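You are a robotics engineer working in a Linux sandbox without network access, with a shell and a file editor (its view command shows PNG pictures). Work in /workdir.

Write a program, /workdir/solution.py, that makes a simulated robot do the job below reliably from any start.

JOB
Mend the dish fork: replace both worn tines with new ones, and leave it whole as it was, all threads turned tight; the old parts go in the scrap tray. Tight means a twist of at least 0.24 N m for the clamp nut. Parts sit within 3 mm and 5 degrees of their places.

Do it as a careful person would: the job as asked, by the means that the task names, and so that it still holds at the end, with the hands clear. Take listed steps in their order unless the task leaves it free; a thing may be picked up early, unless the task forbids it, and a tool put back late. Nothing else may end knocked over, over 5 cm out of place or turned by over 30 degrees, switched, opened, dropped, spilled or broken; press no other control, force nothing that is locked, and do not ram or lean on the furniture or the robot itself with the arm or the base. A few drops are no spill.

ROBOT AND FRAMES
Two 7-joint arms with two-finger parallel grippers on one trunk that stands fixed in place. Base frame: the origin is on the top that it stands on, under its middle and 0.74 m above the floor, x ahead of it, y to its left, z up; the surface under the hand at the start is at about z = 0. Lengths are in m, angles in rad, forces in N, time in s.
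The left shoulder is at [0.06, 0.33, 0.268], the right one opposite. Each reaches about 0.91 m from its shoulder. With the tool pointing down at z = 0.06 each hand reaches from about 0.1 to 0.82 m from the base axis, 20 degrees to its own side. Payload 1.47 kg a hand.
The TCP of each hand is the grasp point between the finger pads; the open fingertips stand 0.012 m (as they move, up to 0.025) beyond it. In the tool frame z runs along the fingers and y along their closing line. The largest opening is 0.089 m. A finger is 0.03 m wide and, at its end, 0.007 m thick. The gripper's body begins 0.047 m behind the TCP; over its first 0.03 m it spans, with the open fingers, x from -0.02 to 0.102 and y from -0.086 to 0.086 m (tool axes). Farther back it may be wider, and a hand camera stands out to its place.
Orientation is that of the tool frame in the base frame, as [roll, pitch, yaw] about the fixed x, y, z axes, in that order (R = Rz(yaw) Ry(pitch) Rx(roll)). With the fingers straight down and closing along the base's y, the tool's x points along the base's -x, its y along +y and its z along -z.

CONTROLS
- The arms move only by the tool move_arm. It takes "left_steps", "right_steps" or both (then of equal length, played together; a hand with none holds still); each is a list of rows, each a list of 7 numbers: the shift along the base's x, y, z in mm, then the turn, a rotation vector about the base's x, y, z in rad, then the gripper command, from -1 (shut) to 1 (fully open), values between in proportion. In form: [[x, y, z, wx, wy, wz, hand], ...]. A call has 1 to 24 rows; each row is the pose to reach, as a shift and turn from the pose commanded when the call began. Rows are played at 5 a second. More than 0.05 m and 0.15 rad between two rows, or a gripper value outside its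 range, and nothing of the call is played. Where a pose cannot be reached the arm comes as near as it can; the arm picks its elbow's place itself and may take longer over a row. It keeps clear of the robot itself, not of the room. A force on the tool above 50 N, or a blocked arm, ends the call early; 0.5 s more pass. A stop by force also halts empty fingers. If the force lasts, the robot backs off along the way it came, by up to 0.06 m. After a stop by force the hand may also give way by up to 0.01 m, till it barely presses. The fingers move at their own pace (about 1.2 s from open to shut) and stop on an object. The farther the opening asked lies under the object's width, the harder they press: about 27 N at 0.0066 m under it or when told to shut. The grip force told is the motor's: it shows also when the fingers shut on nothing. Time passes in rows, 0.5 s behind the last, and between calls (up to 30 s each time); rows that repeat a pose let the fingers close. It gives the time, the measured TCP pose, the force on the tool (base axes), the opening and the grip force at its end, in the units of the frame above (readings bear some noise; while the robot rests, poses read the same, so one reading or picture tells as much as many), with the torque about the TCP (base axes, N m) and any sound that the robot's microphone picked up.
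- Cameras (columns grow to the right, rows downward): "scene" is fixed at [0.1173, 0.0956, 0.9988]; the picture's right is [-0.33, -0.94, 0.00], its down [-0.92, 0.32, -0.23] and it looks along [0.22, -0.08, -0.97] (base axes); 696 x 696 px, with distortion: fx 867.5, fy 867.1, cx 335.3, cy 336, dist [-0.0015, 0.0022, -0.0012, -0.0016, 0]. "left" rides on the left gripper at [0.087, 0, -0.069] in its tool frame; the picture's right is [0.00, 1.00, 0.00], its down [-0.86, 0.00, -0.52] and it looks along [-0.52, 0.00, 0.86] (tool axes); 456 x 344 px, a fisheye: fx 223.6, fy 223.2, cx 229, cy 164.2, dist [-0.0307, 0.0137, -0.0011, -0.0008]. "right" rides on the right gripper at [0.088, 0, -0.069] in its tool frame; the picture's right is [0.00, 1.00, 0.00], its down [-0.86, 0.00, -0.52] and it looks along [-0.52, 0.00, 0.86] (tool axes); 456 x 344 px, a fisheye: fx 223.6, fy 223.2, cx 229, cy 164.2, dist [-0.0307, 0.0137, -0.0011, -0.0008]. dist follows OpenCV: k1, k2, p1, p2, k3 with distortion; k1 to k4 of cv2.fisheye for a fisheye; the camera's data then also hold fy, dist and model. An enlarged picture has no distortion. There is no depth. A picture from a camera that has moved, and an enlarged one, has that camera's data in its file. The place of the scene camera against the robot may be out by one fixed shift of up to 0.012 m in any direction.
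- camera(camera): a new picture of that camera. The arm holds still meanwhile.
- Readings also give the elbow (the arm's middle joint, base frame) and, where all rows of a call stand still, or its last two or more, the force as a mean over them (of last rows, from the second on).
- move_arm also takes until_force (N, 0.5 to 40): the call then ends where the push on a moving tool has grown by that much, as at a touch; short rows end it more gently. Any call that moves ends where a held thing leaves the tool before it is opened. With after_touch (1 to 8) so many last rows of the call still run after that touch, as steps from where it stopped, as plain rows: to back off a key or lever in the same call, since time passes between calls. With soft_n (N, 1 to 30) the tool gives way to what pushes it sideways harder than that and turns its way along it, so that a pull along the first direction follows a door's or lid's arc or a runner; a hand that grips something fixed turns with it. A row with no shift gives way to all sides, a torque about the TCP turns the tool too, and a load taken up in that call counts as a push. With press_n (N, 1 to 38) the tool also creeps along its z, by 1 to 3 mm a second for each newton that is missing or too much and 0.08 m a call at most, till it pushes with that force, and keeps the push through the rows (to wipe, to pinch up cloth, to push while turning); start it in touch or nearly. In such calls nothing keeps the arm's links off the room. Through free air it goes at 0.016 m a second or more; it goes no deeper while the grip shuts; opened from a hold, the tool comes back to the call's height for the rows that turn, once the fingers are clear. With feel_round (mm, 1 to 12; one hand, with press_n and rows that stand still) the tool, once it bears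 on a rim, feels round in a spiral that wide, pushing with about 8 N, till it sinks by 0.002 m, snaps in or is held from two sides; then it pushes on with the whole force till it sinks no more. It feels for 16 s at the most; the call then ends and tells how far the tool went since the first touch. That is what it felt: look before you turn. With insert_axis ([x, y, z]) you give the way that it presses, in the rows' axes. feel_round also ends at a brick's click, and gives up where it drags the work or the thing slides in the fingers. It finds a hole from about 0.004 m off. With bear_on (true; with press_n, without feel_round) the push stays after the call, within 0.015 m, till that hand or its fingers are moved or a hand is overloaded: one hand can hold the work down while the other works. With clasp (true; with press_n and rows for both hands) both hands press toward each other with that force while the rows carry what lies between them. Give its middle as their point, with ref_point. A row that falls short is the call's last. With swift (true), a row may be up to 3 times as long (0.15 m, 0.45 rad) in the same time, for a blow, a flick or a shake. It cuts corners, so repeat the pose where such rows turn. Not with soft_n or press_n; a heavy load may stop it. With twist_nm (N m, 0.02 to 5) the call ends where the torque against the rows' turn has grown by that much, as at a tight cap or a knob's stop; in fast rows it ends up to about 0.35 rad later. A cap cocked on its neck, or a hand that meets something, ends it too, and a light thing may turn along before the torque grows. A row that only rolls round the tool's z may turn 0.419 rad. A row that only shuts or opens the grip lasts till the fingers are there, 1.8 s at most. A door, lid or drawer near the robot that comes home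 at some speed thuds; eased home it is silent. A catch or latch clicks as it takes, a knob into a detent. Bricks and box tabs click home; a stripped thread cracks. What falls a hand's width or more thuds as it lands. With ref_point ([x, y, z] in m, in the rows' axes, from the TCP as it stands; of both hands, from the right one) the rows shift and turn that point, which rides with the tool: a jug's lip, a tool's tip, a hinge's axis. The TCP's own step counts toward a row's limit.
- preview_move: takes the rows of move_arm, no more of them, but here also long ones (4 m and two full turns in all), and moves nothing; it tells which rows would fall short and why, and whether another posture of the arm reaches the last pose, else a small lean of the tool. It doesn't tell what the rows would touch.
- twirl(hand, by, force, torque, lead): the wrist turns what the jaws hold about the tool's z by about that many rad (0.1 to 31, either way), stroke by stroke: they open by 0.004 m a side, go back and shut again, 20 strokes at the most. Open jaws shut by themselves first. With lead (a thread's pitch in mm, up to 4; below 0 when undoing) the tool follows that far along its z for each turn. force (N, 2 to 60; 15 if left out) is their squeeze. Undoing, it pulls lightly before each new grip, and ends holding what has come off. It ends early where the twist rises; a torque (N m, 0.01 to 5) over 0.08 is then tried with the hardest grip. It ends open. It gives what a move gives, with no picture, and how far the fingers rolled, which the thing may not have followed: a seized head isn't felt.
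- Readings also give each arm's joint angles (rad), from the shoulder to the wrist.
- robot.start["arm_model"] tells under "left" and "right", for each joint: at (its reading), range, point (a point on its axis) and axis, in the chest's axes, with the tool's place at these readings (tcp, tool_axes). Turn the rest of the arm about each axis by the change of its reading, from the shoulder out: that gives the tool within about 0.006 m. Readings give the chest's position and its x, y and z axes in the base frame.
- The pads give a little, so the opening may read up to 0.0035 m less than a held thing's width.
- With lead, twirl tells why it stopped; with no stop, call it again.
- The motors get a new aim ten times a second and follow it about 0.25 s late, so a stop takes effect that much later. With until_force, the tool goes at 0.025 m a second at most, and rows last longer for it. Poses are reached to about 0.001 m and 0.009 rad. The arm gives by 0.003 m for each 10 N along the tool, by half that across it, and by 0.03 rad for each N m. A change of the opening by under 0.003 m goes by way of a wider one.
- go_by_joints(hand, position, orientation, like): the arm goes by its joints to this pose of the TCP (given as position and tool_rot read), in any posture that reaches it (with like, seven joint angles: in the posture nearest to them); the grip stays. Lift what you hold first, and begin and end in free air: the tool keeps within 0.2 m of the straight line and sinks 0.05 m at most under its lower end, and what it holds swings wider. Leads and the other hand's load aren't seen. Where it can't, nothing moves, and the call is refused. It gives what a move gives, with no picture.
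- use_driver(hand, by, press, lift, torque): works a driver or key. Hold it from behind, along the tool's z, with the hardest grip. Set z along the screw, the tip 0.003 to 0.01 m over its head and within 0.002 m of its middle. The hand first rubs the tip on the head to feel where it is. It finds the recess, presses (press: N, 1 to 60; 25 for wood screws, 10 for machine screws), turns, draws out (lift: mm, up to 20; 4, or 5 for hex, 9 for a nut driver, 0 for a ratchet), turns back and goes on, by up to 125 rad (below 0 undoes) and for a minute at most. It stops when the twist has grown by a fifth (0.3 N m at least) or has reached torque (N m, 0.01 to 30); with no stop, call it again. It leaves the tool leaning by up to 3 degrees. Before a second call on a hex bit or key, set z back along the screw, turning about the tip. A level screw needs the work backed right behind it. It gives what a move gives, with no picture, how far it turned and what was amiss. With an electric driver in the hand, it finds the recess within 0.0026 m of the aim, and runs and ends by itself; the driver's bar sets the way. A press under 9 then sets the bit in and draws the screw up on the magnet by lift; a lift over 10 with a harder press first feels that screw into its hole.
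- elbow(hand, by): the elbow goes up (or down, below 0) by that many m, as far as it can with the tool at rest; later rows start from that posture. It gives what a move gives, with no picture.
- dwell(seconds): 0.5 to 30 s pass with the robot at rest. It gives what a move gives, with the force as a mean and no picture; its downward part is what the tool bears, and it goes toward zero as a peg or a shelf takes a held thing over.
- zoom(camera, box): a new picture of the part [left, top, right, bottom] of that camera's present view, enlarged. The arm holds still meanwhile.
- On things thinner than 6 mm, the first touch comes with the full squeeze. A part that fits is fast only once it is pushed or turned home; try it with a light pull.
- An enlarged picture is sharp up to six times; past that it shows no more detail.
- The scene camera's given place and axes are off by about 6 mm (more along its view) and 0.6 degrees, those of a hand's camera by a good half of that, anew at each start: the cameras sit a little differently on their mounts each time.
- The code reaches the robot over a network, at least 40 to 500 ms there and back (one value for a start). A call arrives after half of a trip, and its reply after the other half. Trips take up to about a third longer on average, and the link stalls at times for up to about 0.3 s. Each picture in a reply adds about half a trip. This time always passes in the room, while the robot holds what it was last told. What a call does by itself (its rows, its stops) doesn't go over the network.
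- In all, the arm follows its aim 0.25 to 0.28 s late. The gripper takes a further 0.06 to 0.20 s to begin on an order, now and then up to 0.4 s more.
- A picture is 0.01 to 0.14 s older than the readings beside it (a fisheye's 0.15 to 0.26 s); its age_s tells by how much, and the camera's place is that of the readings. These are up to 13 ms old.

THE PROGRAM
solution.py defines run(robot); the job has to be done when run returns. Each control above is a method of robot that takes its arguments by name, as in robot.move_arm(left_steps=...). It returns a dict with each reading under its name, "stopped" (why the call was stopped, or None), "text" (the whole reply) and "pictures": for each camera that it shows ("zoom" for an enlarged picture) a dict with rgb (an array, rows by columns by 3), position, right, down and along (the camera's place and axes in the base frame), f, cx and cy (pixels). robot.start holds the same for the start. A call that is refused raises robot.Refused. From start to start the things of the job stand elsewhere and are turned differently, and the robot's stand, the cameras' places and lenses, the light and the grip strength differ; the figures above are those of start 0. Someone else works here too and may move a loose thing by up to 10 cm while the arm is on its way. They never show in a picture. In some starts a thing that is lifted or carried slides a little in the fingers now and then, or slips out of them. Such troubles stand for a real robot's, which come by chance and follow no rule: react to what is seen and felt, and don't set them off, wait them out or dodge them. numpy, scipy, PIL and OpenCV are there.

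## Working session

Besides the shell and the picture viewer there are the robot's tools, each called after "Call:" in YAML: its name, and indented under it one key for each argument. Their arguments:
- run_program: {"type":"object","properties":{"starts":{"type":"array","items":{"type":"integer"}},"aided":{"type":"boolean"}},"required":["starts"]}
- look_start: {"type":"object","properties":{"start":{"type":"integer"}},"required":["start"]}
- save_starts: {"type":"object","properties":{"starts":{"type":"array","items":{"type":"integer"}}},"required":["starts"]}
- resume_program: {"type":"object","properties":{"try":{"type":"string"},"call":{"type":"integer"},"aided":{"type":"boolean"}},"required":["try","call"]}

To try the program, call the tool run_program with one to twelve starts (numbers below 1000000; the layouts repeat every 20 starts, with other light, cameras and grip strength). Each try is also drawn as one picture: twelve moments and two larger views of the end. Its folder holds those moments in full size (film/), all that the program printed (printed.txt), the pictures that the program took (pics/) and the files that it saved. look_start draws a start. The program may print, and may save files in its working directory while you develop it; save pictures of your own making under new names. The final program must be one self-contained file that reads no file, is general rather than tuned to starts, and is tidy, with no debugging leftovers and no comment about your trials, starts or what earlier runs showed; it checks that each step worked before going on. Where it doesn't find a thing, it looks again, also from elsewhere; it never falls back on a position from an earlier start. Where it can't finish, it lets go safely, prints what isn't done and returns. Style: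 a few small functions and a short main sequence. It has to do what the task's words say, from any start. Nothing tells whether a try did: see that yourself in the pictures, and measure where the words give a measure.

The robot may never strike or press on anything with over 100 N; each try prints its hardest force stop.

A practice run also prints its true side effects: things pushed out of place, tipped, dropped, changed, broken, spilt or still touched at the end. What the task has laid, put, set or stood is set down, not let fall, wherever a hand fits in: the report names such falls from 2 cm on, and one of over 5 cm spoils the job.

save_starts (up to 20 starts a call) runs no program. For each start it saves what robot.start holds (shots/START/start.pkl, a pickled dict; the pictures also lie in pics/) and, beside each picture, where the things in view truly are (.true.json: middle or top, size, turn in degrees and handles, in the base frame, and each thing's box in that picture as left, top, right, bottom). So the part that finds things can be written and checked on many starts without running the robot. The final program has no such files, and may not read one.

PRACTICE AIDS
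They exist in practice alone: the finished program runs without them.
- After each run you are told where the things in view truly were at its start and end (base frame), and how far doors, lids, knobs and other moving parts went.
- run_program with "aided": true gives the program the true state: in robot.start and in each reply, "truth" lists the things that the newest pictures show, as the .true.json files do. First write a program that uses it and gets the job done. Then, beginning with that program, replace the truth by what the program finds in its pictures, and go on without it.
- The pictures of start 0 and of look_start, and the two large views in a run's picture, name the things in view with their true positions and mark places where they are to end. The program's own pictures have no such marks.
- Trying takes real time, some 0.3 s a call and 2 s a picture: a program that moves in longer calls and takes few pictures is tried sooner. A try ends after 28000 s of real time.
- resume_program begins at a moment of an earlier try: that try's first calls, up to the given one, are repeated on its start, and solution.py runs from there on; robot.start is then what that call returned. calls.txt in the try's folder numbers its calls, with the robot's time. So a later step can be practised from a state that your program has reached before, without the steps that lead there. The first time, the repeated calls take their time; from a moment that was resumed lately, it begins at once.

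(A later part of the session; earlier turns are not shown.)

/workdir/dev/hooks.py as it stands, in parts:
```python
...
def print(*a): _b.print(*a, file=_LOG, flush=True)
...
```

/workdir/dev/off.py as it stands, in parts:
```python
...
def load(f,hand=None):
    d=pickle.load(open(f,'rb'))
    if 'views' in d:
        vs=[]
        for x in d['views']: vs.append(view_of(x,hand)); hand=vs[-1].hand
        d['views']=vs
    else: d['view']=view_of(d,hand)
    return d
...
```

```bash
cd /workdir; sed -n 830,1229p dev/main.py
```

```text
                @ pose(20 - 0.45 * height) @ DOWN
            tool[:2, 3] = stands[np.hypot(*(stands - tool[:2, 3]).T).argmin()]
            tools.append(tool)
        for tool in [tool for tool in tools if hand.reaches(tool)][:count]:
            hand.rise(height)
            hand.travel(tool, None if hand.held else WIDE_OPEN)
            yield hand

    def glimpse_fork(self, view):
        """The fork's rough pose from its two worn tines and the hood at one end of them."""
        bars = Shape(tine_edges(), [TINE_BAR], box(0, 170, -10, 10, 0, 12), "tan")
        found = [bar @ pose(85) for bar in spot([view], bars, (300, 0), 600, SEAT_Z)]
        for a, b in itertools.combinations(found, 2):
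            along, across = apply(inv(a), b[:3, 3])[:2]
            if abs(abs(across) - 2 * TINE_Y) < 10 and abs(along) < 60:
                middle = a @ pose(along / 2, across / 2, -SEAT_Z)
                ends = [middle @ pose(yaw=yaw) @ pose(-114) for yaw in (0, np.pi)]
                white = [view.colours(level_grid(end[:, 3], 24, FORK_TOP, 3.0))["white"].mean() for end in ends]
                if max(white) > 0.3:
                    return ends[int(np.argmax(white))]
        return None

    def find_fork(self):
        later = (hand.look() for y in (0, 300, -300) for hand in self.overlook((300, y), 2))
        for view in itertools.chain([self.hand.first_view, self.spare.first_view], later):
            self.fork = self.glimpse_fork(view)
            if self.fork is not None:
                return
        raise Trouble("the fork was not found")

    def measure_fork(self):
        """Looks at the fork from all round: gives its exact pose and the camera's true mounting."""
        hand, shape, views, guesses = self.hand, whole_fork(), [], []
        for yaw, x, z in ((0, 10, 190), (-np.pi / 2, -30, 215), (-np.pi / 2, 110, 215),
                          (np.pi / 2, -30, 215), (np.pi / 2, 110, 215), (np.pi, 30, 175)):
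            tool = self.fork @ pose(x, 0, z, yaw) @ pose(-30) @ DOWN
            if hand.reaches(tool):
                hand.travel(tool, WIDE_OPEN)
                views.append(hand.look(apply(self.fork, box_points(shape.outer, 40.0))))
                spread = (10, 10, 0, 0, 0, 0.02) if guesses else (24, 14, 0, 0, 0, 0.07)
                self.fork = locate(views[-1], shape, self.fork, self.fork, spread)[0]
                guesses.append(locate(views[-1], shape, self.fork, self.fork, (6, 6, 9, 0, 0, 0.012))[0])
        self.fork, share = solve_mount(views, guesses, shape)
        if len(views) < 3 or share < 0.45:
            raise Trouble("the fork could not be measured")

    def survey(self):
        """Finds the new tines and the tray, and maps the free table."""
        centre, views = apply(self.fork, (90, 0, 0)), []
        for hand in itertools.chain(self.overlook(centre), self.overlook(apply(self.fork, (300, 0, 0)))):
            views.append(hand.look())
            tines, trays = spot(views, NEW_TINE, centre, 390, 0), spot(views, TRAY, centre, 600, 0)
            if len(views) >= 3 and len(tines) >= 2 and trays:
                self.map_table(views, [(trays[0], [TRAY_BOX])] + [(placed, [TINE_BOX]) for placed in tines[:2]])
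                return tines[:2], trays[0]
        raise Trouble("the new tines or the scrap tray were not found")

    def map_table(self, views, loose):
        """Makes room(points): the distance from all that is foreign to the job, taken to rise steeply."""
        cell = 4.0
        points = level_grid(self.fork[:, 3], 560, 0, cell)
        known = clearance(points.reshape(-1, 3), [(self.fork, [box(-100, 200, -72, 72, 0, 9)]), *loose]) < 20
        clear = np.any([view.colours(points)["table"] for view in views], 0) | known.reshape(points.shape[:2])
        room = cell * (distance_transform_edt(clear) - distance_transform_edt(~clear))
        self.room = lambda places: 0.3 * places[:, 2] + map_coordinates(
            room, (places - points[0, 0])[:, :2].T / cell, order=0, cval=-99)

    def inspect(self, part, spread):
        """Looks closely at where the part should lie; tells whether it is there."""
        view, pivot = self.hand.look(part.corners(14)), pose(*part.middle, heading(part.pose))
        guesses = [part.pose]
        if len(part.shape.twins) == 1:
            guesses.append(pivot @ pose(yaw=np.pi) @ inv(pivot) @ part.pose)
        placed, share = max((locate(view, part.shape, guess, pivot, spread, self.solids(part))
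                             for guess in guesses), key=lambda fit: fit[1])
        part.lost = share < 0.55
        part.pose = part.pose if part.lost else placed
        return not part.lost

    def scan(self, part, last, margin, wrong=()):
        """Rough poses of a part within margin of last, and the views from all sides that gave them."""
        shape, barred = part.shape, self.solids(part) + list(wrong)
        bounds = box(*np.ravel(shape.outer.T + [-margin, margin]))
        area = np.clip(apply(last, box_points(bounds, 30.0)), [-np.inf, -np.inf, 0], [np.inf, np.inf, 60])
        views = [hand.look(area) for hand in self.overlook(apply(last, shape.middle), 4, 210)]
        return views, hunt(views, shape, last, np.ptp(bounds, axis=0).max() / 2,
                           lambda points: (clearance(points, barred) == 0) | (self.room(points * [1, 1, 0]) < -12))

    def search(self, part):
        """Looks for a part that has fallen or been moved: where it last was, then ever wider around."""
        wrong = []
        wide = (self.scan(part, pose(x, y) @ part.pose, 150, wrong)[1][0]
                for x, y in ((0, 0), (0, 0), (0, 200), (0, -200), (0, 0), (-150, 0), (150, 0)))
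        for guess in itertools.chain([part.pose], wide):
            views, rough = self.scan(part, guess, 35)
            placed, share = max((refine(views, part.shape, frame, self.solids(part)) for frame in [guess, *rough[:10]]),
                                key=lambda fit: fit[1] + 0.02 * fit[0][2, 2])
            if share > 0.5:
                part.found_at(placed)
                self.hand.skyline = max(FORK_TOP, part.corners(0)[:, 2].max())
                return
            wrong.append((placed, [part.shape.outer]))
        raise Lost(f"the {part.name} was not found")

    # ---- planning

    def room_for(self, tool, opening, part):
        """Whether the arm can hold the open gripper there without touching anything but the part."""
        points = apply(tool, gripper_points(opening))
        return (self.hand.reaches(tool) and points[:, 2].min() > 0.5 and self.room(points).min() > 2
                and self.room((tool @ WRIST)[None, :3, 3]) > 45
                and clearance(points, self.solids(part)).min() > 1.5)

    def usable(self, part, placed, grasps):
        if len(part.shape.twins) > 1:
            grasps = sorted(grasps, key=lambda grasp: self.hand.wrist_turn(placed @ grasp.tool))
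        for grasp in grasps:
            after = None if grasp.lay is None else apply(grasp.lay @ grasp.tool, gripper_points(grasp.width))
            if (after is None or after[:, 2].min() > 0.5) and self.room_for(placed @ grasp.tool, grasp.opening, part):
                yield grasp

    def grasps_for(self, part):
        return (grasp for way in part.ways(part.pose) for grasp in self.usable(part, part.pose, way))

    def choose_grasp(self, part):
        """The best grasp that there is room for, or the next one after each miss."""
        grasps = list(itertools.islice(self.grasps_for(part), part.misses + 1))
        if not grasps:
            raise Trouble(f"no room to grasp the {part.name}")
        return grasps[-1]

    def tool_for(self, part, goal):
        """A tool pose within reach that brings the held part to goal."""
        tools = [goal @ twin @ inv(part.in_hand) for twin in part.shape.twins if twin[2, 2] * goal[2, 2] > 0.99]
        return next((tool for tool in tools if self.hand.reaches(tool)), goal @ inv(part.in_hand))

    def free_place(self, part):
        """A clear spot near the fork where the held part can be set down and taken on from."""
        lay = part.shape.lying(FACES[2]) if part.grasp.lay is None else part.grasp.lay
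        flat = part.shape.lying(face_up(lay))
        outline, onward = apply(flat, box_points(part.shape.outer, 15.0)) * [1, 1, 0], part.ways(flat)[0]
        things = [(self.fork, STAND), *self.bad_places] + [
            (other.pose, [other.shape.outer]) for other in self.parts if other is not part]
        shifts = grid(*[np.arange(-300, 301, 20)] * 2)
        for gap, turn in itertools.product((38, 15), np.pi / 4 * np.array([0, 2, -2, 4, 1, -1, 3, -3])):
            places = []
            for place in (pose(x, y) @ self.fork @ pose(yaw=turn) for x, y in shifts):
                room, radius = self.room(apply(place, outline)).min(), self.hand.radius(place)
                if room > gap - 10 and radius > 275:
                    places.append((apart(place, self.fork) - 2.5 * min(room, 95) + 2 * max(radius, 520), place))
            for _, place in sorted(places, key=lambda pair: pair[0]):
                if (clearance(apply(place, outline + [0, 0, 3]), things).min() > gap
                        and self.room_for(self.tool_for(part, place @ lay), part.grasp.opening, part)
                        and any(self.usable(part, place @ flat, onward))):
                    return place @ lay
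        raise Trouble(f"no room to set down the {part.name}")

    # ---- handling

    def persist(self, step, *args):
        """Does a step; after a mishap the hand gets clear and the step begins anew."""
        for attempt in range(TRIES):
            try:
                if attempt:
                    self.hand.get_clear()
                return step(*args)
            except Trouble as trouble:
                if attempt == TRIES - 1 or isinstance(trouble, Lost):
                    raise

    def make_way(self, part):
        """Moves the nearest part that lies loose on the table away from one that it crowds."""
        gaps = {other: clearance(part.corners(0), [(other.pose, [other.shape.outer])]).min()
                for other in self.parts if other is not part and other.grasps and abs(other.pose[2, 3]) < 1}
        other = min(gaps, key=gaps.get, default=None)
        if other and gaps[other] < 35 and any(self.grasps_for(other)):
            self.set_aside(other)

    def approach(self, part):
        """Hovers over the part's grasp until it is seen to lie right there."""
        for _ in range(4):
            if part.lost:
                self.search(part)
            if not any(self.grasps_for(part)):
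                self.make_way(part)
            grasp, before = self.choose_grasp(part), part.middle
            self.hand.travel(part.pose @ grasp.tool @ pose(z=-HOVER), grasp.opening)
            if self.inspect(part, (8, 8, 0, 0, 0, yaw_spread(part))) and np.linalg.norm(part.middle - before) < 12:
                return self.choose_grasp(part)
        raise Trouble(f"the {part.name} could not be pinned down")

    def close_on(self, part, grasp):
        hand, tool = self.hand, part.pose @ grasp.tool
        hand.travel(tool @ pose(z=-HOVER), grasp.opening)
        hand.settle(tool @ pose(z=-20 if grasp.lay is None else -40), within=0.7)
        way = difference(tool, hand.tool)[:3] @ tool[:3, 2]
        hand.play(hand.path(hand.aim @ pose(z=way), 4.0), until_force=5)
        if apply(inv(tool), hand.tool[:3, 3])[2] < -2.5:
            raise Trouble(f"the fingers met something on the way to the {part.name}")
        hand.set_fingers(0)
        if not hand.grips(grasp.width):
            hand.set_fingers(grasp.opening)
            raise Trouble(f"the fingers missed the {part.name}")
        hand.held, part.grasp, part.in_hand = part, grasp, inv(hand.tool) @ part.pose

    def grab(self, part):
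        """Takes the part as it lies and eases it up off its seat."""
        try:
            self.close_on(part, self.approach(part))
        except Trouble:
            part.misses, part.lost = part.misses + 1, True
            raise
        part.misses, self.hand.skyline = 0, FORK_TOP
        self.hand.rise(self.hand.aim[2, 3] + 28, stride=4.0)

    def pick(self, part):
        """Takes the part upright into the hand; one that has toppled is first stood up on the table."""
        for _ in range(5):
            if self.hand.held is not part:
                self.grab(part)
            if part.grasp.lay is None:
                return
            self.put_down(part)
        raise Trouble(f"the {part.name} could not be stood up")

    def measure_held(self, part):
        """Sees how the part now lies between the fingers: slid, and perhaps tilted as well."""
        hand = self.hand
        guess, pivot = hand.tool @ part.in_hand, hand.tool @ pose(z=fingertip(part.grasp.width) - 6)
        view = hand.look(part.corners(14, guess))
        turn = np.pi / 12 if part.shape is NUT else 0.012
        level, tilted = (locate(view, part.shape, guess, pivot, (10, 1, 6, 0.07 * tilt, tilt, turn))
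                         for tilt in (0.0, 0.15))
        placed, share = tilted if tilted[1] > level[1] + 0.05 else level
        if share > 0.5:
            part.in_hand = inv(hand.tool) @ placed

    def line_up(self, part, goal, entry):
        """Carries the held part over goal, to just above the height entry; gives the tool's pose at goal.

        After repeated misses it aims a little to one side after another.
        """
        self.hand.travel(self.tool_for(part, pose(z=entry + 22) @ goal))
        self.measure_held(part)
        beside = pose(yaw=2.4 * part.misses)[:2, 0] * 0.5 * (part.misses > 1)
        tool = self.tool_for(part, pose(*beside) @ goal)
        self.hand.settle(pose(z=entry + 3) @ tool, part.in_hand[:3, 3])
        return tool

    def set_down(self, part, goal, entry, push=0.0, slack=2.5):
        """Lowers the held part to goal; with push, it feels for its way in and is pressed home."""
        hand, tool = self.hand, self.line_up(part, goal, entry)
        hand.lower(tool[2, 3] - 3)
        if push:
            feel = {"feel_round": 3} if hand.tool[2, 3] > tool[2, 3] + slack else {}
            hand.play([hand.aim] * 8, press_n=push, **feel)
        short = hand.tool[2, 3] - tool[2, 3]
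        part.misses = part.misses + 1 if short > slack else 0
        if short > slack:
            raise Trouble(f"the {part.name} stopped {short:.0f} mm short of its place")
        part.pose = pose(z=max(short - 2, 0)) @ tool @ part.in_hand

    def release(self, part):
        """Lets go of the part and looks at how it lies."""
        self.hand.let_go(part.grasp.opening)
        if not self.inspect(part, (4, 4, 0, 0, 0, yaw_spread(part))):
            self.search(part)

    def put_down(self, part):
        goal = self.free_place(part)
        self.bad_places.append((goal, [part.shape.outer]))
        self.set_down(part, goal, 6, slack=5)
        self.bad_places.pop()
        self.release(part)

    # ---- the steps of the job

    def set_aside(self, part):
        self.pick(part)
        self.put_down(part)

    def scrap(self, part, tray):
        """Lays a worn tine in the tray, whichever side of it is up."""
        hand = self.hand
        if part.lost:
            self.search(part)
        if not lies_in(part, tray):
            if hand.held is not part:
                self.grab(part)
            hand.travel(self.tool_for(part, pose(z=110) @ self.bed(part, tray)))
            if not self.inspect(tray, (16, 16, 0, 0, 0, 0.2)):
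                views = [hand.look() for _ in self.overlook(tray.middle, 2)]
                tray.pose = [*spot(views, TRAY, tray.middle, 300, 0), tray.pose][0]
                raise Trouble("the scrap tray is not where it was seen")
            self.set_down(part, self.bed(part, tray), 30, slack=13)
            self.release(part)
        if not lies_in(part, tray):
            raise Trouble(f"the {part.name} is not in the scrap tray")

    def bed(self, part, tray):
        """A place along the tray for the held tine, clear of what is in there and easy to reach."""
        lay = part.shape.lying(face_up(DOWN @ part.in_hand))
        others = [(other.pose, other.shape.boxes) for other in self.parts if other not in (part, tray)]
        beds = [tray.pose @ pose(0, y, 4, yaw) @ lay for y in (-20, 20, -32, 32) for yaw in (0, np.pi)]
        return max(beds, key=lambda bed: (
            self.hand.reaches(bed @ inv(part.in_hand)), min(clearance(part.corners(0, bed), others).min(), 14),
            -round(abs(apply(inv(tray.pose), bed[:3, 3])[1])), self.hand.radius(bed @ inv(part.in_hand))))

    def fit(self, part, goal, entry, push=0.0):
        self.pick(part)
        self.set_down(part, goal, entry - goal[2, 3], push)
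        self.release(part)
        distance, angle = part.off_place(goal)
        if distance > 2.3 or angle > 0.06:
            raise Trouble(f"the {part.name} sits {distance:.1f} mm out of place")

    def unscrew(self, nut):
        """Turns the nut off the stud; ends with it in the fingers."""
        hand, grasp = self.hand, self.approach(nut)
        tool = pose(*self.fork[:2, 3], nut.pose[2, 3], heading(nut.pose)) @ grasp.tool
        hand.settle(pose(z=20) @ tool)
        hand.settle(tool)
        for attempt in range(5):
            if "come off" in hand.twirl(-4.9, **({"torque": 1.0} if attempt == 0 else {})):
                hand.asked, hand.held, nut.grasp, nut.in_hand = 0, nut, grasp, inv(grasp.tool)
                return
        nut.lost = True
        raise Trouble("the nut did not come off")

    def screw_on(self, nut):
        """Sets the nut over the stud, turns it tight and sees that it is down on the plate."""
        hand, seat = self.hand, self.fork @ pose(z=NUT_Z)
        if nut.lost:
            self.search(nut)
        if hand.held is not nut and nut.off_place(seat)[0] < THREAD - 1:
            self.unscrew(nut)
        self.pick(nut)
        self.set_down(nut, pose(z=THREAD) @ seat, STUD_TOP - NUT_Z - THREAD, push=8)
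        hand.held, nut.pose, stopped = None, seat, ""
        for _ in range(5):
            stopped = stopped or hand.twirl(4.9, torque=TWIST)
        hand.let_go(nut.grasp.opening)
        if not self.inspect(nut, (0, 0, 9, 0, 0, np.pi / 12)):
            raise Trouble("the nut has come off the stud")
        if "torque asked for" not in stopped or nut.off_place(seat)[0] > 2.0:
            raise Trouble("the nut did not go down tight")

    def stand_down(self):
        """Puts down whatever is held and takes the hand up and clear."""
        hand, part = self.hand, self.hand.held
        for step in (lambda: hand.held and self.put_down(part),
                     lambda: hand.held and (hand.lower(20.0), hand.let_go(part.grasp.opening)),
                     lambda: hand.rise(SURVEY_Z)):
            with contextlib.suppress(Trouble, hand.robot.Refused):
                step()


def lies_in(part, tray):
    corners = apply(inv(tray.pose), part.corners(0))
    return (abs(corners[:, :2]) < TRAY_BOX[1, :2]).all() and corners[:, 2].max() < 36


def plan(bench):
    """Looks the bench over; gives the steps of the job as (words, step, arguments)."""
    bench.persist(bench.spare.park)
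    bench.find_fork()
    bench.persist(bench.measure_fork)
    new_poses, tray_pose = bench.persist(bench.survey)
    fork = bench.fork
    seats = [fork @ pose(0, y, SEAT_Z) for y in (-TINE_Y, TINE_Y)]
    hood = Part("hood", HOOD, fork @ pose(z=HOOD_Z), upright_grasps(55, 72, 31, [0], (np.pi / 2, -np.pi / 2)))
    nut = Part("nut", NUT, fork @ pose(z=NUT_Z), upright_grasps(31, 48, 3, [0], np.arange(12) * np.pi / 6))
    plate = Part("clamp plate", PLATE, fork @ pose(z=PLATE_Z), upright_grasps(76, WIDE_OPEN, 1.5, [0], (0, np.pi)))
    worn = [tine("worn tine", WORN_TINE, seat) for seat in seats]
    new = sorted((tine("new tine", NEW_TINE, placed) for placed in new_poses),
                 key=lambda part: abs(apply(inv(fork), part.middle)[1]))
    seats.sort(key=lambda seat: -apart(seat, new[1].pose))
    tray = Part("scrap tray", TRAY, tray_pose)
    bench.parts = [hood, nut, plate, *worn, *new, tray]
    return [("take the hood off", bench.set_aside, hood),
            ("undo the nut", bench.unscrew, nut),
            ("set the nut aside", bench.set_aside, nut),
            ("take the clamp plate off", bench.set_aside, plate),
            *[("scrap a worn tine", bench.scrap, part, tray) for part in worn],
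            *[("fit a new tine", bench.fit, part, seat, PIN_TOP) for part, seat in zip(new, seats)],
            ("fit the clamp plate", bench.fit, plate, plate.pose, STUD_TOP, 8),
            ("turn the nut tight", bench.screw_on, nut),
            ("fit the hood", bench.fit, hood, hood.pose, NUT_Z + 18, 22)]


def run(robot):
    bench, steps = Bench(robot), [("mend the fork",)]
    try:
        steps = plan(bench)
        while steps:
            bench.persist(*steps[0][1:])
            steps.pop(0)
    except (Trouble, robot.Refused) as trouble:
        print(f"Stopped: {trouble}. Not done: {', '.join(step[0] for step in steps)}.")
    bench.stand_down()
```

```bash
cd /workdir; cat dev/hooks.py; cat dev/slipper.py; cat dev/sum.sh; cat dev/off.py dev/hb.py dev/ed.py
```

```text
# ---- development hooks
import time as _time, pickle as _pickle, traceback as _tb
import builtins as _b
_LOG = open('log.txt', 'w')
def print(*a): _b.print(*a, file=_LOG, flush=True)
np.set_printoptions(precision=2, suppress=True, linewidth=200)
_N = [0]; _T0 = _time.time(); _STATE = {'t': 0, 'truth': None}
def _ps(T): return f"({T[0,3]:.1f},{T[1,3]:.1f},{T[2,3]:.1f} yaw {np.degrees(heading(T)):.1f} up {T[2,:3]})"
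def _name(shape): return next((k for k, v in globals().items() if v is shape), 'FORK')
def _draw(view, shape, placed, solids, tag):
    im = view.picture['rgb'][:, :, ::-1].copy()
    ed = view.visible(shape, placed, solids)
    if len(ed):
        e, nn, w = view.edges_near(ed, placed, 0.5)
        px = view.pixels(apply(inv(view.camera) @ placed, ed[:, :3]))
        for a, b, c in zip(px, e, w):
            ok = np.hypot(*(a - b)) < 0.45 * view.per_mm(placed[:3, 3]) and c > 0.1
            cv2.circle(im, tuple(np.round(a * 16).astype(int).tolist()), 14, (0, 255, 0) if ok else (0, 0, 255), -1, cv2.LINE_AA, 4)
    cv2.putText(im, tag, (3, im.shape[0] - 6), 0, 0.5, (0, 255, 255), 1)
    return im
def _pack(view):
    pic = dict(view.picture); pic['rgb'] = cv2.imencode('.png', pic['rgb'])[1]
    return dict(picture=pic, gripper=view.gripper, mount=view.hand.mount, table=view.hand.table)
_locate = locate
def locate(view, shape, guess, pivot, spread, solids=(), *a, **k):
    t = _time.process_time(); placed, share = _locate(view, shape, guess, pivot, spread, solids, *a, **k)
    _N[0] += 1
    cv2.imwrite(f'fit_{_N[0]:03d}.jpg', _draw(view, shape, placed, solids, f'{_N[0]} {_name(shape)} {share:.2f}'))
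    _pickle.dump(dict(_pack(view), shape=_name(shape), guess=guess, pivot=pivot, spread=spread, solids=list(solids), placed=placed, share=share, held=getattr(view.hand.held, 'name', None)), open(f'fit_{_N[0]:03d}.pkl', 'wb'))
    print(f'  fit {_N[0]} {_name(shape)} {_ps(placed)} share {share:.2f} d {difference(placed, guess) * [1,1,1,57.3,57.3,57.3]} cpu {_time.process_time() - t:.1f}')
    return placed, share
_scan = Bench.scan; _NAME = {'HOOD': 'fork hood', 'NUT': 'clamp nut', 'PLATE': 'clamp plate', 'NEW_TINE': 'new tine', 'WORN_TINE': 'worn tine'}
def _true(part, mid):
    ts = [t for t in _STATE['truth'] or [] if t['name'] == _NAME[_name(part.shape)]]
    return min(ts, key=lambda t: np.linalg.norm(1000 * np.array(t['centre']) - mid)) if ts else None
def _scan2(self, part, last, margin, wrong=()):
    views, rough = _scan(self, part, last, margin, wrong); _N[0] += 1; _STATE['scan'] = (views, _N[0]); _STATE['shares'] = []
    cv2.imwrite(f'hunt_{_N[0]:03d}.jpg', np.hstack([_draw(v, part.shape, rough[0], self.solids(part), f'{_N[0]}') for v in views]))
    _pickle.dump(dict(views=[_pack(v) for v in views], shape=_name(part.shape), last=last, margin=margin, wrong=list(wrong), solids=self.solids(part), rough=rough[:12], truth=_STATE['truth']), open(f'hunt_{_N[0]:03d}.pkl', 'wb'))
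    print(f'scan {_N[0]} {"wide" if margin > 60 else "close"} {_name(part.shape)} {apply(rough[0], part.shape.middle).round(0)}')
    return views, rough
Bench.scan = _scan2
_refine = refine
def refine(views, shape, rough, solids):
    placed, share = _refine(views, shape, rough, solids); _STATE['shares'].append(share)
    print(f'  refine {apply(placed, shape.middle).round(0)} up {placed[2, :3]} {share:.2f}'); return placed, share
_found = Part.found_at
def _found2(self, placed):
    _found(self, placed); t = _true(self, self.middle); views, n = _STATE['scan']
    cv2.imwrite(f'hunt_{n:03d}.jpg', np.hstack([_draw(v, self.shape, self.pose, (), f'{n}') for v in views]))
    print(f'FOUND {n} {self.middle.round(0)} tilt {np.degrees(np.arccos(np.clip(self.pose[2, 2], -1, 1))):.0f} s{max(_STATE["shares"]):.2f}' + (f' true {t["tilt"]} e{np.linalg.norm(1000 * np.array(t["centre"]) - self.middle):.0f}' if t else ''))
Part.found_at = _found2
_solve = solve_mount
def solve_mount(views, *a):
    f, s = _solve(views, *a); print('  MOUNT fork', _ps(f), round(s, 2)); return f, s
_spot = spot
def spot(views, shape, *a):
    r = _spot(views, shape, *a); print('  spot', _name(shape), [_ps(p @ pose(shape.middle[0])) for p in r]); return r
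class _Spy:
    def __init__(s, robot): s._r = robot; s.start = robot.start; s.Refused = robot.Refused; s.n = 0
    def __getattr__(s, name):
        def call(**k):
            r = getattr(s._r, name)(**k); s.n += 1
            if r.get('truth'): _STATE['truth'] = r['truth']
            if 't' in r and name not in ('camera', 'zoom'):
                _STATE['t'] = r['t']; h = k.get('hand') or ('left' if 'left_steps' in k else 'right')
                ex = [(l[:60] if 'force on the tool changed' in l else l[:220]) for l in r['text'].split('\n') if not l.startswith(('left_', 'right_', 'chest', 't:', 'truth')) and 'joints allow' not in l]
                print(f"    #{s.n} {r['t']:.0f}s {name[:4]} {h[0]} {np.array(r[h+'_position'])*1000} rot {wrap(r[h+'_tool_rot'][0]-np.pi):.3f} {r[h+'_tool_rot'][1]:.3f} {r[h+'_tool_rot'][2]:.3f} o {r[h+'_opening']*1000:.1f} g {r[h+'_grasp_force']:.0f} F {r[h+'_contact_force']} Tz {r[h+'_torque'][2]} q {np.round(r[h+'_joint angles'],1).tolist()} ez {r[h+'_elbow'][2]:.2f}", {a: b for a, b in k.items() if 'steps' not in a and a != 'hand'} or '', ex or '')
            return r
        return call
def _trace(cls, name):
    f = getattr(cls, name)
    def g(self, *a, **k):
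        print(f'{name} {getattr(a[0], "name", "") if a else ""} [sim {_STATE["t"]:.0f} real {_time.time() - _T0:.0f}]'); r = f(self, *a, **k)
        if name == 'set_down': print(f'  down {a[0].name} short {(self.hand.tool @ a[0].in_hand)[2,3] - a[1][2,3]:.1f}')
        if name == 'fit': d, an = a[0].off_place(a[1]); print(f'OK {a[0].name} {d:.1f} {np.degrees(an):.1f}')
        if name == 'screw_on': print(f'OK nut z {a[0].pose[2,3]:.1f}')
        if name == 'close_on' and a[1].lay is not None: print(f'WAY {a[0].name} up {a[0].pose[2,:3].round(1)} to {a[1].lay[2,:3].round(1)} tool {self.hand.tool[2,:3].round(1)}')
        return r
    setattr(cls, name, g)
for _n in ('measure_fork', 'survey', 'close_on', 'set_down', 'search', 'unscrew', 'screw_on', 'set_aside', 'scrap', 'fit'):
    _trace(Bench, _n)
_ti = Trouble.__init__
def _tinit(self, *a):
    _ti(self, *a)
    _N[0] += 1; print('TROUBLE', _N[0], *a); _STATE['nt'] = _STATE.get('nt', 0) + 1
    if _STATE['nt'] > 30 or _time.time() - _T0 > 3600: raise RuntimeError('cut off')
    for c in ('left', 'scene'): cv2.imwrite(f'trouble_{_N[0]:03d}_{c}.jpg', _STATE['robot'].camera(camera=c)['pictures'][c]['rgb'][:, :, ::-1])
Trouble.__init__ = _tinit
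_run = run
def run(robot):
    _STATE['robot'] = _Spy(robot)
    try: globals().get('_scenario', _run)(_STATE['robot'])
    except Exception: print(_tb.format_exc())
    print(f'END sim {_STATE["t"]:.0f} real {_time.time() - _T0:.0f}')


_rng = np.random.default_rng(); _SL = {'row': None, 'n': 0, 'held': None, 'troubles': 0}
_play = Hand.play
def _slip_play(self, frames, **options):
    if self.held is not _SL['held']:
        _SL['held'] = self.held
        _SL['row'] = int(_rng.integers(2, 30)) if self.held and _SL['n'] < 5 and _rng.random() < (0.38 if self.held.grasp.lay is None else 0.1) else None
    if self.held and _SL['row'] is not None and not options and self.asked == 0:
        if _SL['row'] < min(len(frames), 22):
            k = _SL['row']; _SL['row'] = None; _SL['n'] += 1; part = self.held
            rows = [[*difference(f, self.aim).tolist(), -1.0 if i < k else min(2 * (part.grasp.width + 7) / WIDE_OPEN - 1, 1)] for i, f in enumerate((frames + [frames[-1]])[:k + 2])]
            self.read(self.robot.move_arm(left_steps=rows)); self.aim = self.tool
            self.read(self.robot.move_arm(left_steps=[[0, 0, 0, 0, 0, 0, rows[-1][-1]]] * 3))
            print('DROP', part.name, (self.tool @ part.in_hand @ pose(*part.shape.middle))[:3, 3].round(0))
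            self.check_load(); return None
        _SL['row'] = max(_SL['row'] - len(frames), 0)
    return _play(self, frames, **options)
Hand.play = _slip_play
#!/bin/bash
for d in $(ls -dv /workdir/runs/$1_*); do echo -n "== $(basename $d): "; grep -hE "^(TROUBLE|END|OK|WAY|DROP|FAILED|Stopped|FOUND|scan.*wide)|crack|Error" $d/log.txt | grep -v "left the fingers" | sed -E 's/ rot .* ez [0-9.]+//; s/TROUBLE/T/; s/^scan ([0-9]+) wide.*/w\1/; s/^OK.*/ok/; s/^WAY.*/WAY/; s/FOUND/F/; s/ +/ /g; s/\[ /[/g; s/\. / /g; s/\.\]/]/g; s/-0([] ])/0\1/g; s/ the / /g; s/ of its place//; s/END sim/END/' | cut -c1-${2:-70} | tr '\n' '|' ; echo; done
import sys,pickle,glob,re; sys.path.insert(0,'/workdir/dev'); sys.path.insert(0,'/workdir/tmp')
import numpy as np, cv2, os
if os.environ.get('M01'):
    import m01 as M
    from m01 import *
else:
    import main as M
    from main import *
np.set_printoptions(precision=2,suppress=True,linewidth=200)
class H: pass
def given(p):
    g=np.eye(4); g[:3]=np.column_stack([p["right"],p["down"],p["along"],1000*np.asarray(p["position"])]); return g
def view_of(d,hand=None):
    p=dict(d['picture']); p['rgb']=cv2.imdecode(p['rgb'],-1)
    if hand is None:
        hand=H(); hand.table=d['table']
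        hand.mount=d['mount'] if 'mount' in d else inv(d['gripper'][0])@given(p)@d['mount_error']
    hand.tool=d['gripper'][0]; hand.opening=2*d['gripper'][1][0][0,1]
    return View(p,hand)
def load(f,hand=None):
    d=pickle.load(open(f,'rb'))
    if 'views' in d:
        vs=[]
        for x in d['views']: vs.append(view_of(x,hand)); hand=vs[-1].hand
        d['views']=vs
    else: d['view']=view_of(d,hand)
    return d
def ps(T): return f"({T[0,3]:.2f},{T[1,3]:.2f},{T[2,3]:.2f} yaw {np.degrees(heading(T)):.1f} up {T[2,:3]})"
def draw(view,shape,placed,solids=(),tag='',s=2):
    im=cv2.resize(view.picture['rgb'][:,:,::-1],None,fx=s,fy=s,interpolation=cv2.INTER_CUBIC)
    ed=view.visible(shape,placed,solids)
    if len(ed):
        e,nn,w=view.edges_near(ed,placed,0.5)
        px=view.pixels(apply(inv(view.camera)@placed,ed[:,:3]))
        for a,b,c in zip(px,e,w):
            ok=np.hypot(*(a-b))<0.45*view.per_mm(placed[:3,3]) and c>0.1
            cv2.circle(im,tuple(np.round(((a+.5)*s-.5)*16).astype(int).tolist()),16,(0,255,0) if ok else (0,0,255),-1,cv2.LINE_AA,4)
    cv2.putText(im,tag,(3,im.shape[0]-6),0,0.6,(0,255,255),1)
    return im
FORK_Y={**dict.fromkeys((0,1,2,3,6,10,11,12,15,18,19),-100),9:-50,7:0,13:0,**dict.fromkeys((4,5,14,16),100),8:200,17:200}
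def true_fork(run): return pose(296,FORK_Y[int(run.split('start')[1])%20],0,np.pi/2)
def cal_views(run):
    hand=None; vs=[]
    for f in sorted(glob.glob(run+'/fit_*.pkl'))[:14]:
        d=pickle.load(open(f,'rb'))
        if d['shape']!='FORK': break
        if d['spread'][2]==0: continue
        d=load(f,hand); hand=d['view'].hand; vs.append(d)
    return vs
from off import *
import json,functools
class R: pass
@functools.cache
def bench_of(run):
    s=int(run.split('start')[1]); r=R(); r.start=pickle.load(open(f'/workdir/shots/{s%20}/start.pkl','rb')); b=Bench(r); b.fork=true_fork(run)
    d=pickle.load(open(sorted(glob.glob(run+'/fit_*.pkl'))[20],'rb')); b.hand.mount=d['mount']; b.hand.table=d['table']
    vs=[]
    for f in sorted(glob.glob(run+'/pics/*_left.json'))[1:9]:
        p=json.load(open(f))
        if abs(p['position'][2]-0.359)>0.01 or p.get('model')!='fisheye' or len(vs)>=3: continue
        p['rgb']=cv2.imread(f[:-4]+'png')[:,:,::-1]; v=View(p,b.hand); v.tool=given(p)@inv(given(r.start['pictures']['left']))@b.hand.first_view.tool; vs.append(v)
    c=apply(b.fork,(90,0,0)); b.tines=spot(vs,NEW_TINE,c,390,0)[:2]; b.tray=spot(vs,TRAY,c,600,0)[0]
    b.map_table(vs,[(b.tray,[TRAY_BOX])]+[(p,[TINE_BOX]) for p in b.tines]); return b
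P='/workdir/dev/main.py'
class Ed:
    def __enter__(s): s.s=open(P).read(); return s
    def __exit__(s,t,*a):
        if t is None: open(P,'w').write(s.s)
    def rep(s,a,b):
        assert s.s.count(a)==1,(s.s.count(a),a); s.s=s.s.replace(a,b)
    def between(s,a,b,new):
        assert s.s.count(a)==1,(s.s.count(a),a)
        i=s.s.index(a); j=s.s.index(b,i); s.s=s.s[:i]+new+s.s[j:]
```

```bash
cd /workdir; ls runs | tail -40 | tr '\n' ' '; dev/sum.sh 019 60 | cut -c1-1500
```

```text
012_start8 013_start0 014_start1 014_start10 014_start14 014_start16 014_start17 014_start2 014_start3 014_start4 014_start5 014_start6 014_start7 014_start9 016_start4 016_start6 016_start7 017_start4 017_start6 018_start0 018_start14 018_start2 018_start3 018_start5 018_start7 018_start8 018_start9 019_start0 019_start10 019_start13 019_start14 019_start16 019_start2 019_start3 019_start5 019_start6 019_start7 019_start8 019_start9 020_start7 == 019_start0: DROP nut [250 -82 123]|F 19 [213 -124 9] tilt 180 s0.76 true 180 e0|T 21 left hand did not arrive (stopped in row 4 (left hand):|T 22 left hand did not arrive (None)|T 23 left hand did not arrive (None)|T 24 left hand did not arrive (None)|T 25 left hand did not arrive (None)|T 26 left hand did not arrive (None)|T 27 left hand did not arrive (None)|Stopped: left hand did not arrive (None) Not done: set nut a|T 28 left hand did not arrive (None)|END 374 real 736|
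== 019_start2: DROP nut [175 -40 124]|F 19 [172 -39 9] tilt 0 s0.85 true 0 e0|DROP worn tine [406 273 123]|w32|F 33 [391 328 14] tilt 91 s0.62 true 90 e1|ok|ok|ok|ok|DROP hood [136 -140 42]|T 63 left hand did not arrive (None)|T 64 left hand did not arrive (None)|T 65 left hand did not arrive (None)|T 66 left hand did not arrive (None)|T 67 left hand did not arrive (None)|T 68 left hand did not arrive (None)|T 69 left hand did not arrive (None)|Stopped: left hand did not arrive (None) Not done: fit hood.|T 70 left hand did not arrive (None)|END 960 real 1526|
== 019_start3: DROP hood [296 -99 94]|F 15 [296 -100 67] tilt 0 s0.87 true 0 e1|DROP hood [136 -140 141]|T 18 left hand did not arrive (None)|T 19 left hand did not arrive (None)|T 20 left hand did not arrive (None)|T 21 left hand did not arrive (None)|T 22 left hand did not arrive (None)|T 23 left hand did not arrive (None)|Stopped: left hand did not arrive (None) Not done: take hood|T 24 left hand did not arrive (None)|END 177 real 433|
== 019_start5: DROP clamp plate [275 34 124]|F 23 [284 3 20] tilt 80 s0.58 true 0 e140|T 24 no room to grasp clamp plate|w26|F 27 [150 40 5] tilt 0 s0.96 true 0 e0|F 49 [412 179 7] tilt 178 s0.85 true 179 e1|WAY|T 52 no room to set down new tine|T 53 no room to set down new tine|T 54 no room to set down new tine|T 55 no room to set down new tine|T 56 no room to set down new tine|T 57 no room to set down new tine|T 58 no room to set down new tine|Stopped: no room to set down new tine Not done: fit a new ti|T 59 no room to set down new tine|END 915 real 1989|
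== 019_start6: DROP worn tine [345 213 122]|F 35 [339 157 21] tilt 164 s0.79 true 163 e1|WAY|ok|DROP new tine [361 6 123]|F 52 [359 5 34] tilt 164 s0.82 true 17 e6|WAY|T 55 no room to set down new tine|T 56 no room to set down new tine|T 57 no room to set down new tine|T 58 no room to set down new tine|T 59 no room to set down new tine|T 60 no room to set down new tine|T 61 no room to set down new tine|Stopped: no room to set down new tine Not done: fit a new ti|T 62 no room to set down new tine|END 881 real 1936|
== 019_start7: T 1 right hand did not arrive (None)|DROP clamp plate [296 0 83]|F 24 [296 0 63] tilt 0 s0.95 true 0 e1|DROP clamp plate [295 0 83]|F 27 [296 0 62] tilt 0 s0.91 true 0 e1|DROP worn tine [294 144 124]|F 42 [300 125 56] tilt 90 s0.54 true 90 e6|WAY|F 53 [210 57 5] tilt 178 s0.76 true 1 e6|WAY|T 56 no room to set down new tine|T 57 no room to set down new tine|T 58 no room to set down new tine|T 59 no room to set down new tine|T 60 no room to set down new tine|T 61 no room to set down new tine|T 62 no room to set down new tine|Stopped: no room to set down new tine Not done: fit a new ti|T 63 no room to set down new tine|END 935 real 1974|
== 019_start8: DROP nut [261 147 123]|F 17 [221 88 9] tilt 0 s0.88 true 0 e1|DROP worn tine [299 388 122]|F 36 [304 386 16] tilt 89 s0.60 true 90 e0|WAY|DROP worn tine [254 551 124]|F 40 [258 550 15] tilt 86 s0.57 true 90 e1|DROP new tine [271 289 122]|F 44 [178 262 2] tilt 179 s0.74 true 0 e7|WAY|T 47 no room to set down new tine|T 48 no room to set down new tine|T 49 no room to set down new tine|T 50 no room to set down new tine|T 51 no room to set down new tine|T 52 no room to set down new tine|T 53 no room to set down new tine|Stopped: no room to set down new tine Not done: fit a new ti|T 54 no room to set down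 new tine|END 827 real 1687|
== 019_start9: DROP worn tine [322 38 123]|F 28 [396 48 3] tilt 179 s0.76 true 0 e6|WAY|ok|DROP new tine [236 42 123]|F 52 [214 46 12] tilt 174 s0.83 true 5 e6|WAY|T 55 no room to set down new tine|T 56 no room to set down new tine|T 57 no room to set down new tine|T 58 no room to set down new tine|T 59 no room to set down new tine|T 60 no room to set down new tine|T 61 no room to set down new tine|Stopped: no room to set down new tine Not done: fit a new ti|T 62 no room to set down new tine|END 846 real 1776|
== 019_start10: DROP hood [296 -101 83]|F 15 [296 -100 67] tilt 0 s0.78 true 0 e1|DROP hood [136 -141 140]|T 18 left hand did not arrive (None)|T 19 left hand did not arrive (None)|F 20 [175 -237 29] tilt 179 s0.80 true 180 e1|T 21 left hand did not arrive (None)|T 22 left hand did not arrive (None)|T 23 left hand did not arrive (None)|T 24 left hand did not arrive (None)|Stopped: left hand did not arrive (None) Not done: take hood|T 25 left hand did not arrive (None)|END 188 real 351|
== 019_start13: T 28 scrap tray is not where it was seen|DROP new tine [384 180 29]|F 44 [383 180 2] tilt 180 s0.78 true 0 e7|WAY|F 48 [385 180 8] tilt 0 s0.71 true 0 e1|ok|DROP new tine [322 89 122]|F 58 [415 83 3] tilt 178 s0.75 true 0 e6|WAY|T 61 no room to set down new tine|T 62 no room to set down new tine|T 63 no room to set down new tine|T 64 no room to set down new tine|T 65 no room to set down new tine|T 66 no room to set down new tine|T 67 no room to set down new tine|Stopped: no room to set down new tine Not done: fit a new ti|T 68 no room to set down new tine|END 938 real 2125|
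== 019_start14: DROP new tine [420 138 36]|F 42 [420 138 3] tilt 178 s0.77 true 0 e6|WAY|T 45 no room to set down new tine|T 46 no room to set down new tine|T 47 no room to set down new tine|T 48 no room to set down new tine|T 49 no room to set down new tine|T 50 no room to set down new tine|T 51 no room to set down new tine|Stopped: no room to set down new tine Not done: fit a new ti|T 52 no room to set down new tine|END 803 real 1796|
== 019_start16: DROP hood [300 -59 142]|F 15 [341 -94 28] tilt 90 s0.83 true 90 e1|WAY|T 17 left hand did not arrive (None)|WAY|DROP clamp plate [233 -128 126]|F 35 [247 -105 6] tilt 0 s0.90 true 0 e1|DROP worn tine [258 509 123]|F 43 [263 506 7] tilt 179 s0.77 true 0 e6|F 54 [374 162 2] tilt 179 s0.78 true 0 e7|WAY|T 57 no room to set down new tine|T 58 no room to set down new tine|T 59 no room to set down new tine|T 60 no room to set down new tine|T 61 no room to set down new tine|T 62 no room to set down new tine|T 63 no room to set down new tine|Stopped: no room to set down new tine Not done: fit a new ti|T 64 no room to set down new tine|END 959 real 1894|
```

```bash
cd /workdir/dev; cat > u1.py <<'E'
from off import *
import sys
run,n=sys.argv[1],int(sys.argv[2])
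d=load(f'/workdir/runs/{run}/hunt_{n:03d}.pkl'); sh=getattr(M,d['shape'])
for t in d['truth']:
    if 'tine' in t['name']: print({k:v for k,v in t.items() if k not in('box',)})
ims=[cv2.resize(v.picture['rgb'][:,:,::-1],None,fx=1.3,fy=1.3,interpolation=cv2.INTER_CUBIC) for v in d['views']]
print([i.shape for i in ims])
h=max(i.shape[0] for i in ims); w=max(i.shape[1] for i in ims)
ims=[cv2.copyMakeBorder(i,0,h-i.shape[0],0,w-i.shape[1],0) for i in ims]
while len(ims)<4: ims.append(0*ims[0])
cv2.imwrite('/workdir/tmp/u.png',np.vstack([np.hstack(ims[:2]),np.hstack(ims[2:4])]))
E
OMP_NUM_THREADS=1 python u1.py 019_start14 42; grep -A14 "^scan 42" ../runs/019_start14/log.txt | cut -c1-150
```

```text
{'name': 'new tine', 'centre': [0.108, 0.14, 0.009], 'size': [0.222, 0.02, 0.017], 'yaw': 113.0, 'tilt': 0, 'foot_top_z': [0.0, 0.017]}
{'name': 'new tine', 'centre': [0.42, 0.138, 0.009], 'size': [0.222, 0.02, 0.017], 'yaw': -59.0, 'tilt': 0, 'foot_top_z': [0.0, 0.017]}
{'name': 'worn tine', 'centre': [0.334, 0.497, 0.013], 'size': [0.222, 0.02, 0.017], 'yaw': -16.0, 'tilt': 0, 'foot_top_z': [0.004, 0.021]}
{'name': 'worn tine', 'centre': [0.346, 0.536, 0.013], 'size': [0.222, 0.02, 0.017], 'yaw': -16.0, 'tilt': 0, 'foot_top_z': [0.004, 0.021]}
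[(593, 593, 3), (593, 593, 3), (593, 593, 3), (593, 593, 3)]
scan 42 close NEW_TINE [420. 138.   9.]
  refine [420. 137.  31.] up [0.04 0.4  0.92] 0.18
  refine [420. 138.   8.] up [0. 0. 1.] 0.72
  refine [420. 138.   3.] up [-0.01 -0.02 -1.  ] 0.77
  refine [420. 138.   8.] up [0. 0. 1.] 0.71
  refine [420. 138.   8.] up [0. 0. 1.] 0.71
  refine [420. 138.   8.] up [0. 0. 1.] 0.41
  refine [420. 138.   3.] up [ 0.02  0.03 -1.  ] 0.52
  refine [417. 142.   8.] up [0. 0. 1.] 0.41
  refine [422. 139.   7.] up [ 0.03  0.43 -0.9 ] 0.41
  refine [420. 138.   8.] up [0. 0. 1.] 0.43
  refine [417. 143.   8.] up [0. 0. 1.] 0.53
FOUND 42 [420. 138.   3.] tilt 178 s0.77 true 0 e6
    #156 504s move l [420.  140.9 138.5] rot -0.023 -0.011 -1.032 o 30.4 g 0 F [-0.2, -0.1, -0.8] Tz -0.01 q [0.3, -0.1, 0.2, 2.4, 0.1, 0.8, -0.6] ez 
    #157 506s move l [421.3 139.5  87.5] rot -0.025 -0.014 -1.023 o 30.4 g 0 F [0.4, 1.3, 0.2] Tz -0.02 q [0.3, 0.0, 0.2, 2.5, 0.0, 0.7, -0.6] ez 0.56
```

View /workdir/tmp/u.png

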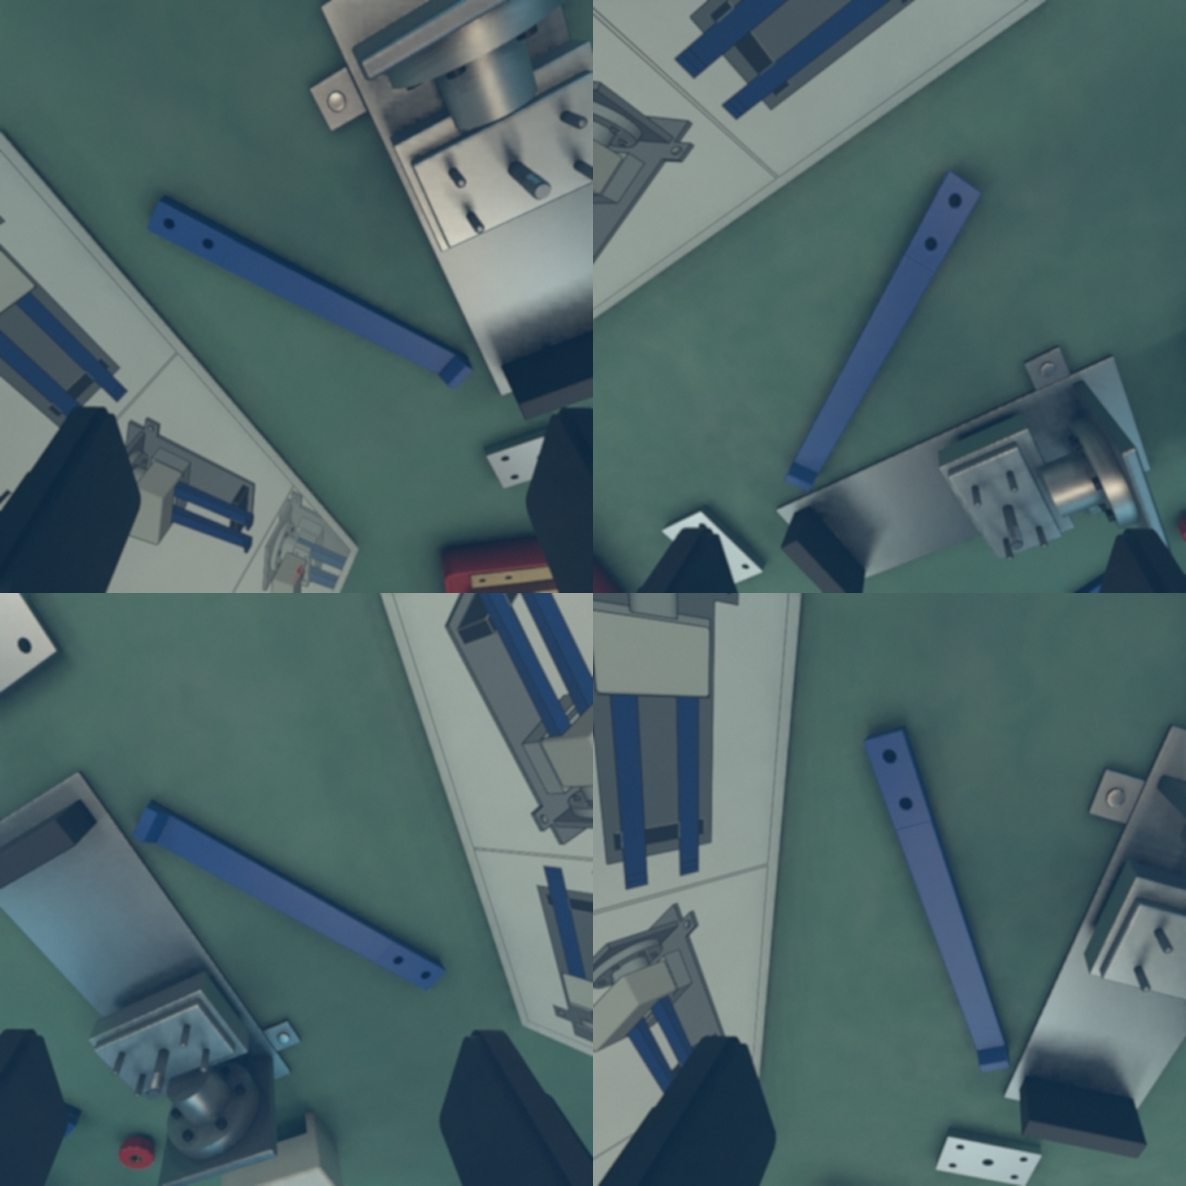

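```bash
cd /workdir/runs/019_start5; grep -nE "^(scan|FOUND|TROUBLE|DROP|fit |scrap|set_aside|close_on|search)|  fit .*NEW" log.txt | sed -n 14,45p | cut -c1-190; cd /workdir/dev; python - <<'E'
import pickle,glob
for f in sorted(glob.glob('/workdir/runs/019_start5/hunt_*.pkl')):
    d=pickle.load(open(f,'rb')); print(f[-12:],[(t['name'],t['centre'],t['yaw'],t['tilt']) for t in d['truth'] if 'new tine' in t['name'] or 'plate' in t['name']])
E
ls /workdir/runs/019_start5 | grep -v -E "fit_|hunt_|trouble_"
```

```text
139:search clamp plate [sim 400 real 754]
144:scan 25 close PLATE [292.  -5.  26.]
160:scan 26 wide PLATE [150.  40.   6.]
165:scan 27 close PLATE [151.  41.   6.]
177:FOUND 27 [150.  40.   5.] tilt 0 s0.96 true 0 e0
181:close_on clamp plate [sim 493 real 890]
204:scrap worn tine [sim 530 real 956]
212:close_on worn tine [sim 543 real 972]
233:scrap worn tine [sim 575 real 1026]
239:close_on worn tine [sim 583 real 1038]
258:fit new tine [sim 612 real 1086]
262:  fit 46 NEW_TINE (399.3,87.5,0.0 yaw 92.0 up [0. 0. 1.]) share 0.96 d [-3.08  1.23  0.    0.    0.   -0.9 ] cpu 0.5
263:  fit 47 NEW_TINE (393.4,265.8,0.0 yaw -87.8 up [0. 0. 1.]) share 0.39 d [ 0.07  1.75  0.    0.    0.   -0.74] cpu 0.5
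264:close_on new tine [sim 620 real 1100]
273:TROUBLE 48 the new tine has left the fingers
275:fit new tine [sim 639 real 1127]
276:search new tine [sim 639 real 1127]
282:scan 49 close NEW_TINE [412. 180.  11.]
294:FOUND 49 [412. 179.   7.] tilt 178 s0.85 true 179 e1
297:  fit 50 NEW_TINE (391.5,92.6,12.8 yaw 77.1 up [ 0.03  0.02 -1.  ]) share 0.93 d [-0.72  0.16  0.    0.   -0.    0.04] cpu 0.5
298:  fit 51 NEW_TINE (433.2,272.8,12.8 yaw -103.2 up [ 0.03  0.02 -1.  ]) share 0.40 d [ 0.73  6.57  0.   -0.   -0.   -0.26] cpu 0.4
299:close_on new tine [sim 676 real 1206]
306:TROUBLE 52 no room to set down the new tine
308:fit new tine [sim 713 real 1305]
309:TROUBLE 53 no room to set down the new tine
311:fit new tine [sim 738 real 1401]
312:TROUBLE 54 no room to set down the new tine
314:fit new tine [sim 762 real 1486]
315:TROUBLE 55 no room to set down the new tine
317:fit new tine [sim 786 real 1579]
318:TROUBLE 56 no room to set down the new tine
320:fit new tine [sim 812 real 1696]
hunt_023.pkl [('new tine', [0.397, 0.176, 0.009], -88.0, 0), ('new tine', [0.458, 0.253, 0.009], 95.0, 0), ('clamp plate', [0.15, 0.04, 0.005], 23.0, 0)]
hunt_025.pkl [('new tine', [0.397, 0.176, 0.009], -88.0, 0), ('new tine', [0.458, 0.253, 0.009], 95.0, 0), ('clamp plate', [0.15, 0.04, 0.005], 23.0, 0)]
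hunt_026.pkl [('new tine', [0.397, 0.176, 0.009], -88.0, 0), ('new tine', [0.458, 0.253, 0.009], 95.0, 0), ('clamp plate', [0.15, 0.04, 0.005], 23.0, 0)]
hunt_027.pkl [('new tine', [0.397, 0.176, 0.009], -88.0, 0), ('new tine', [0.458, 0.253, 0.009], 95.0, 0), ('clamp plate', [0.15, 0.04, 0.005], 23.0, 0)]
hunt_049.pkl [('new tine', [0.412, 0.18, 0.006], -103.0, 179), ('new tine', [0.459, 0.253, 0.009], 94.0, 0), ('clamp plate', [0.136, 0.059, 0.005], 90.0, 0)]
calls.txt
film
film.png
log.txt
pics
printed.txt
solution.py
```

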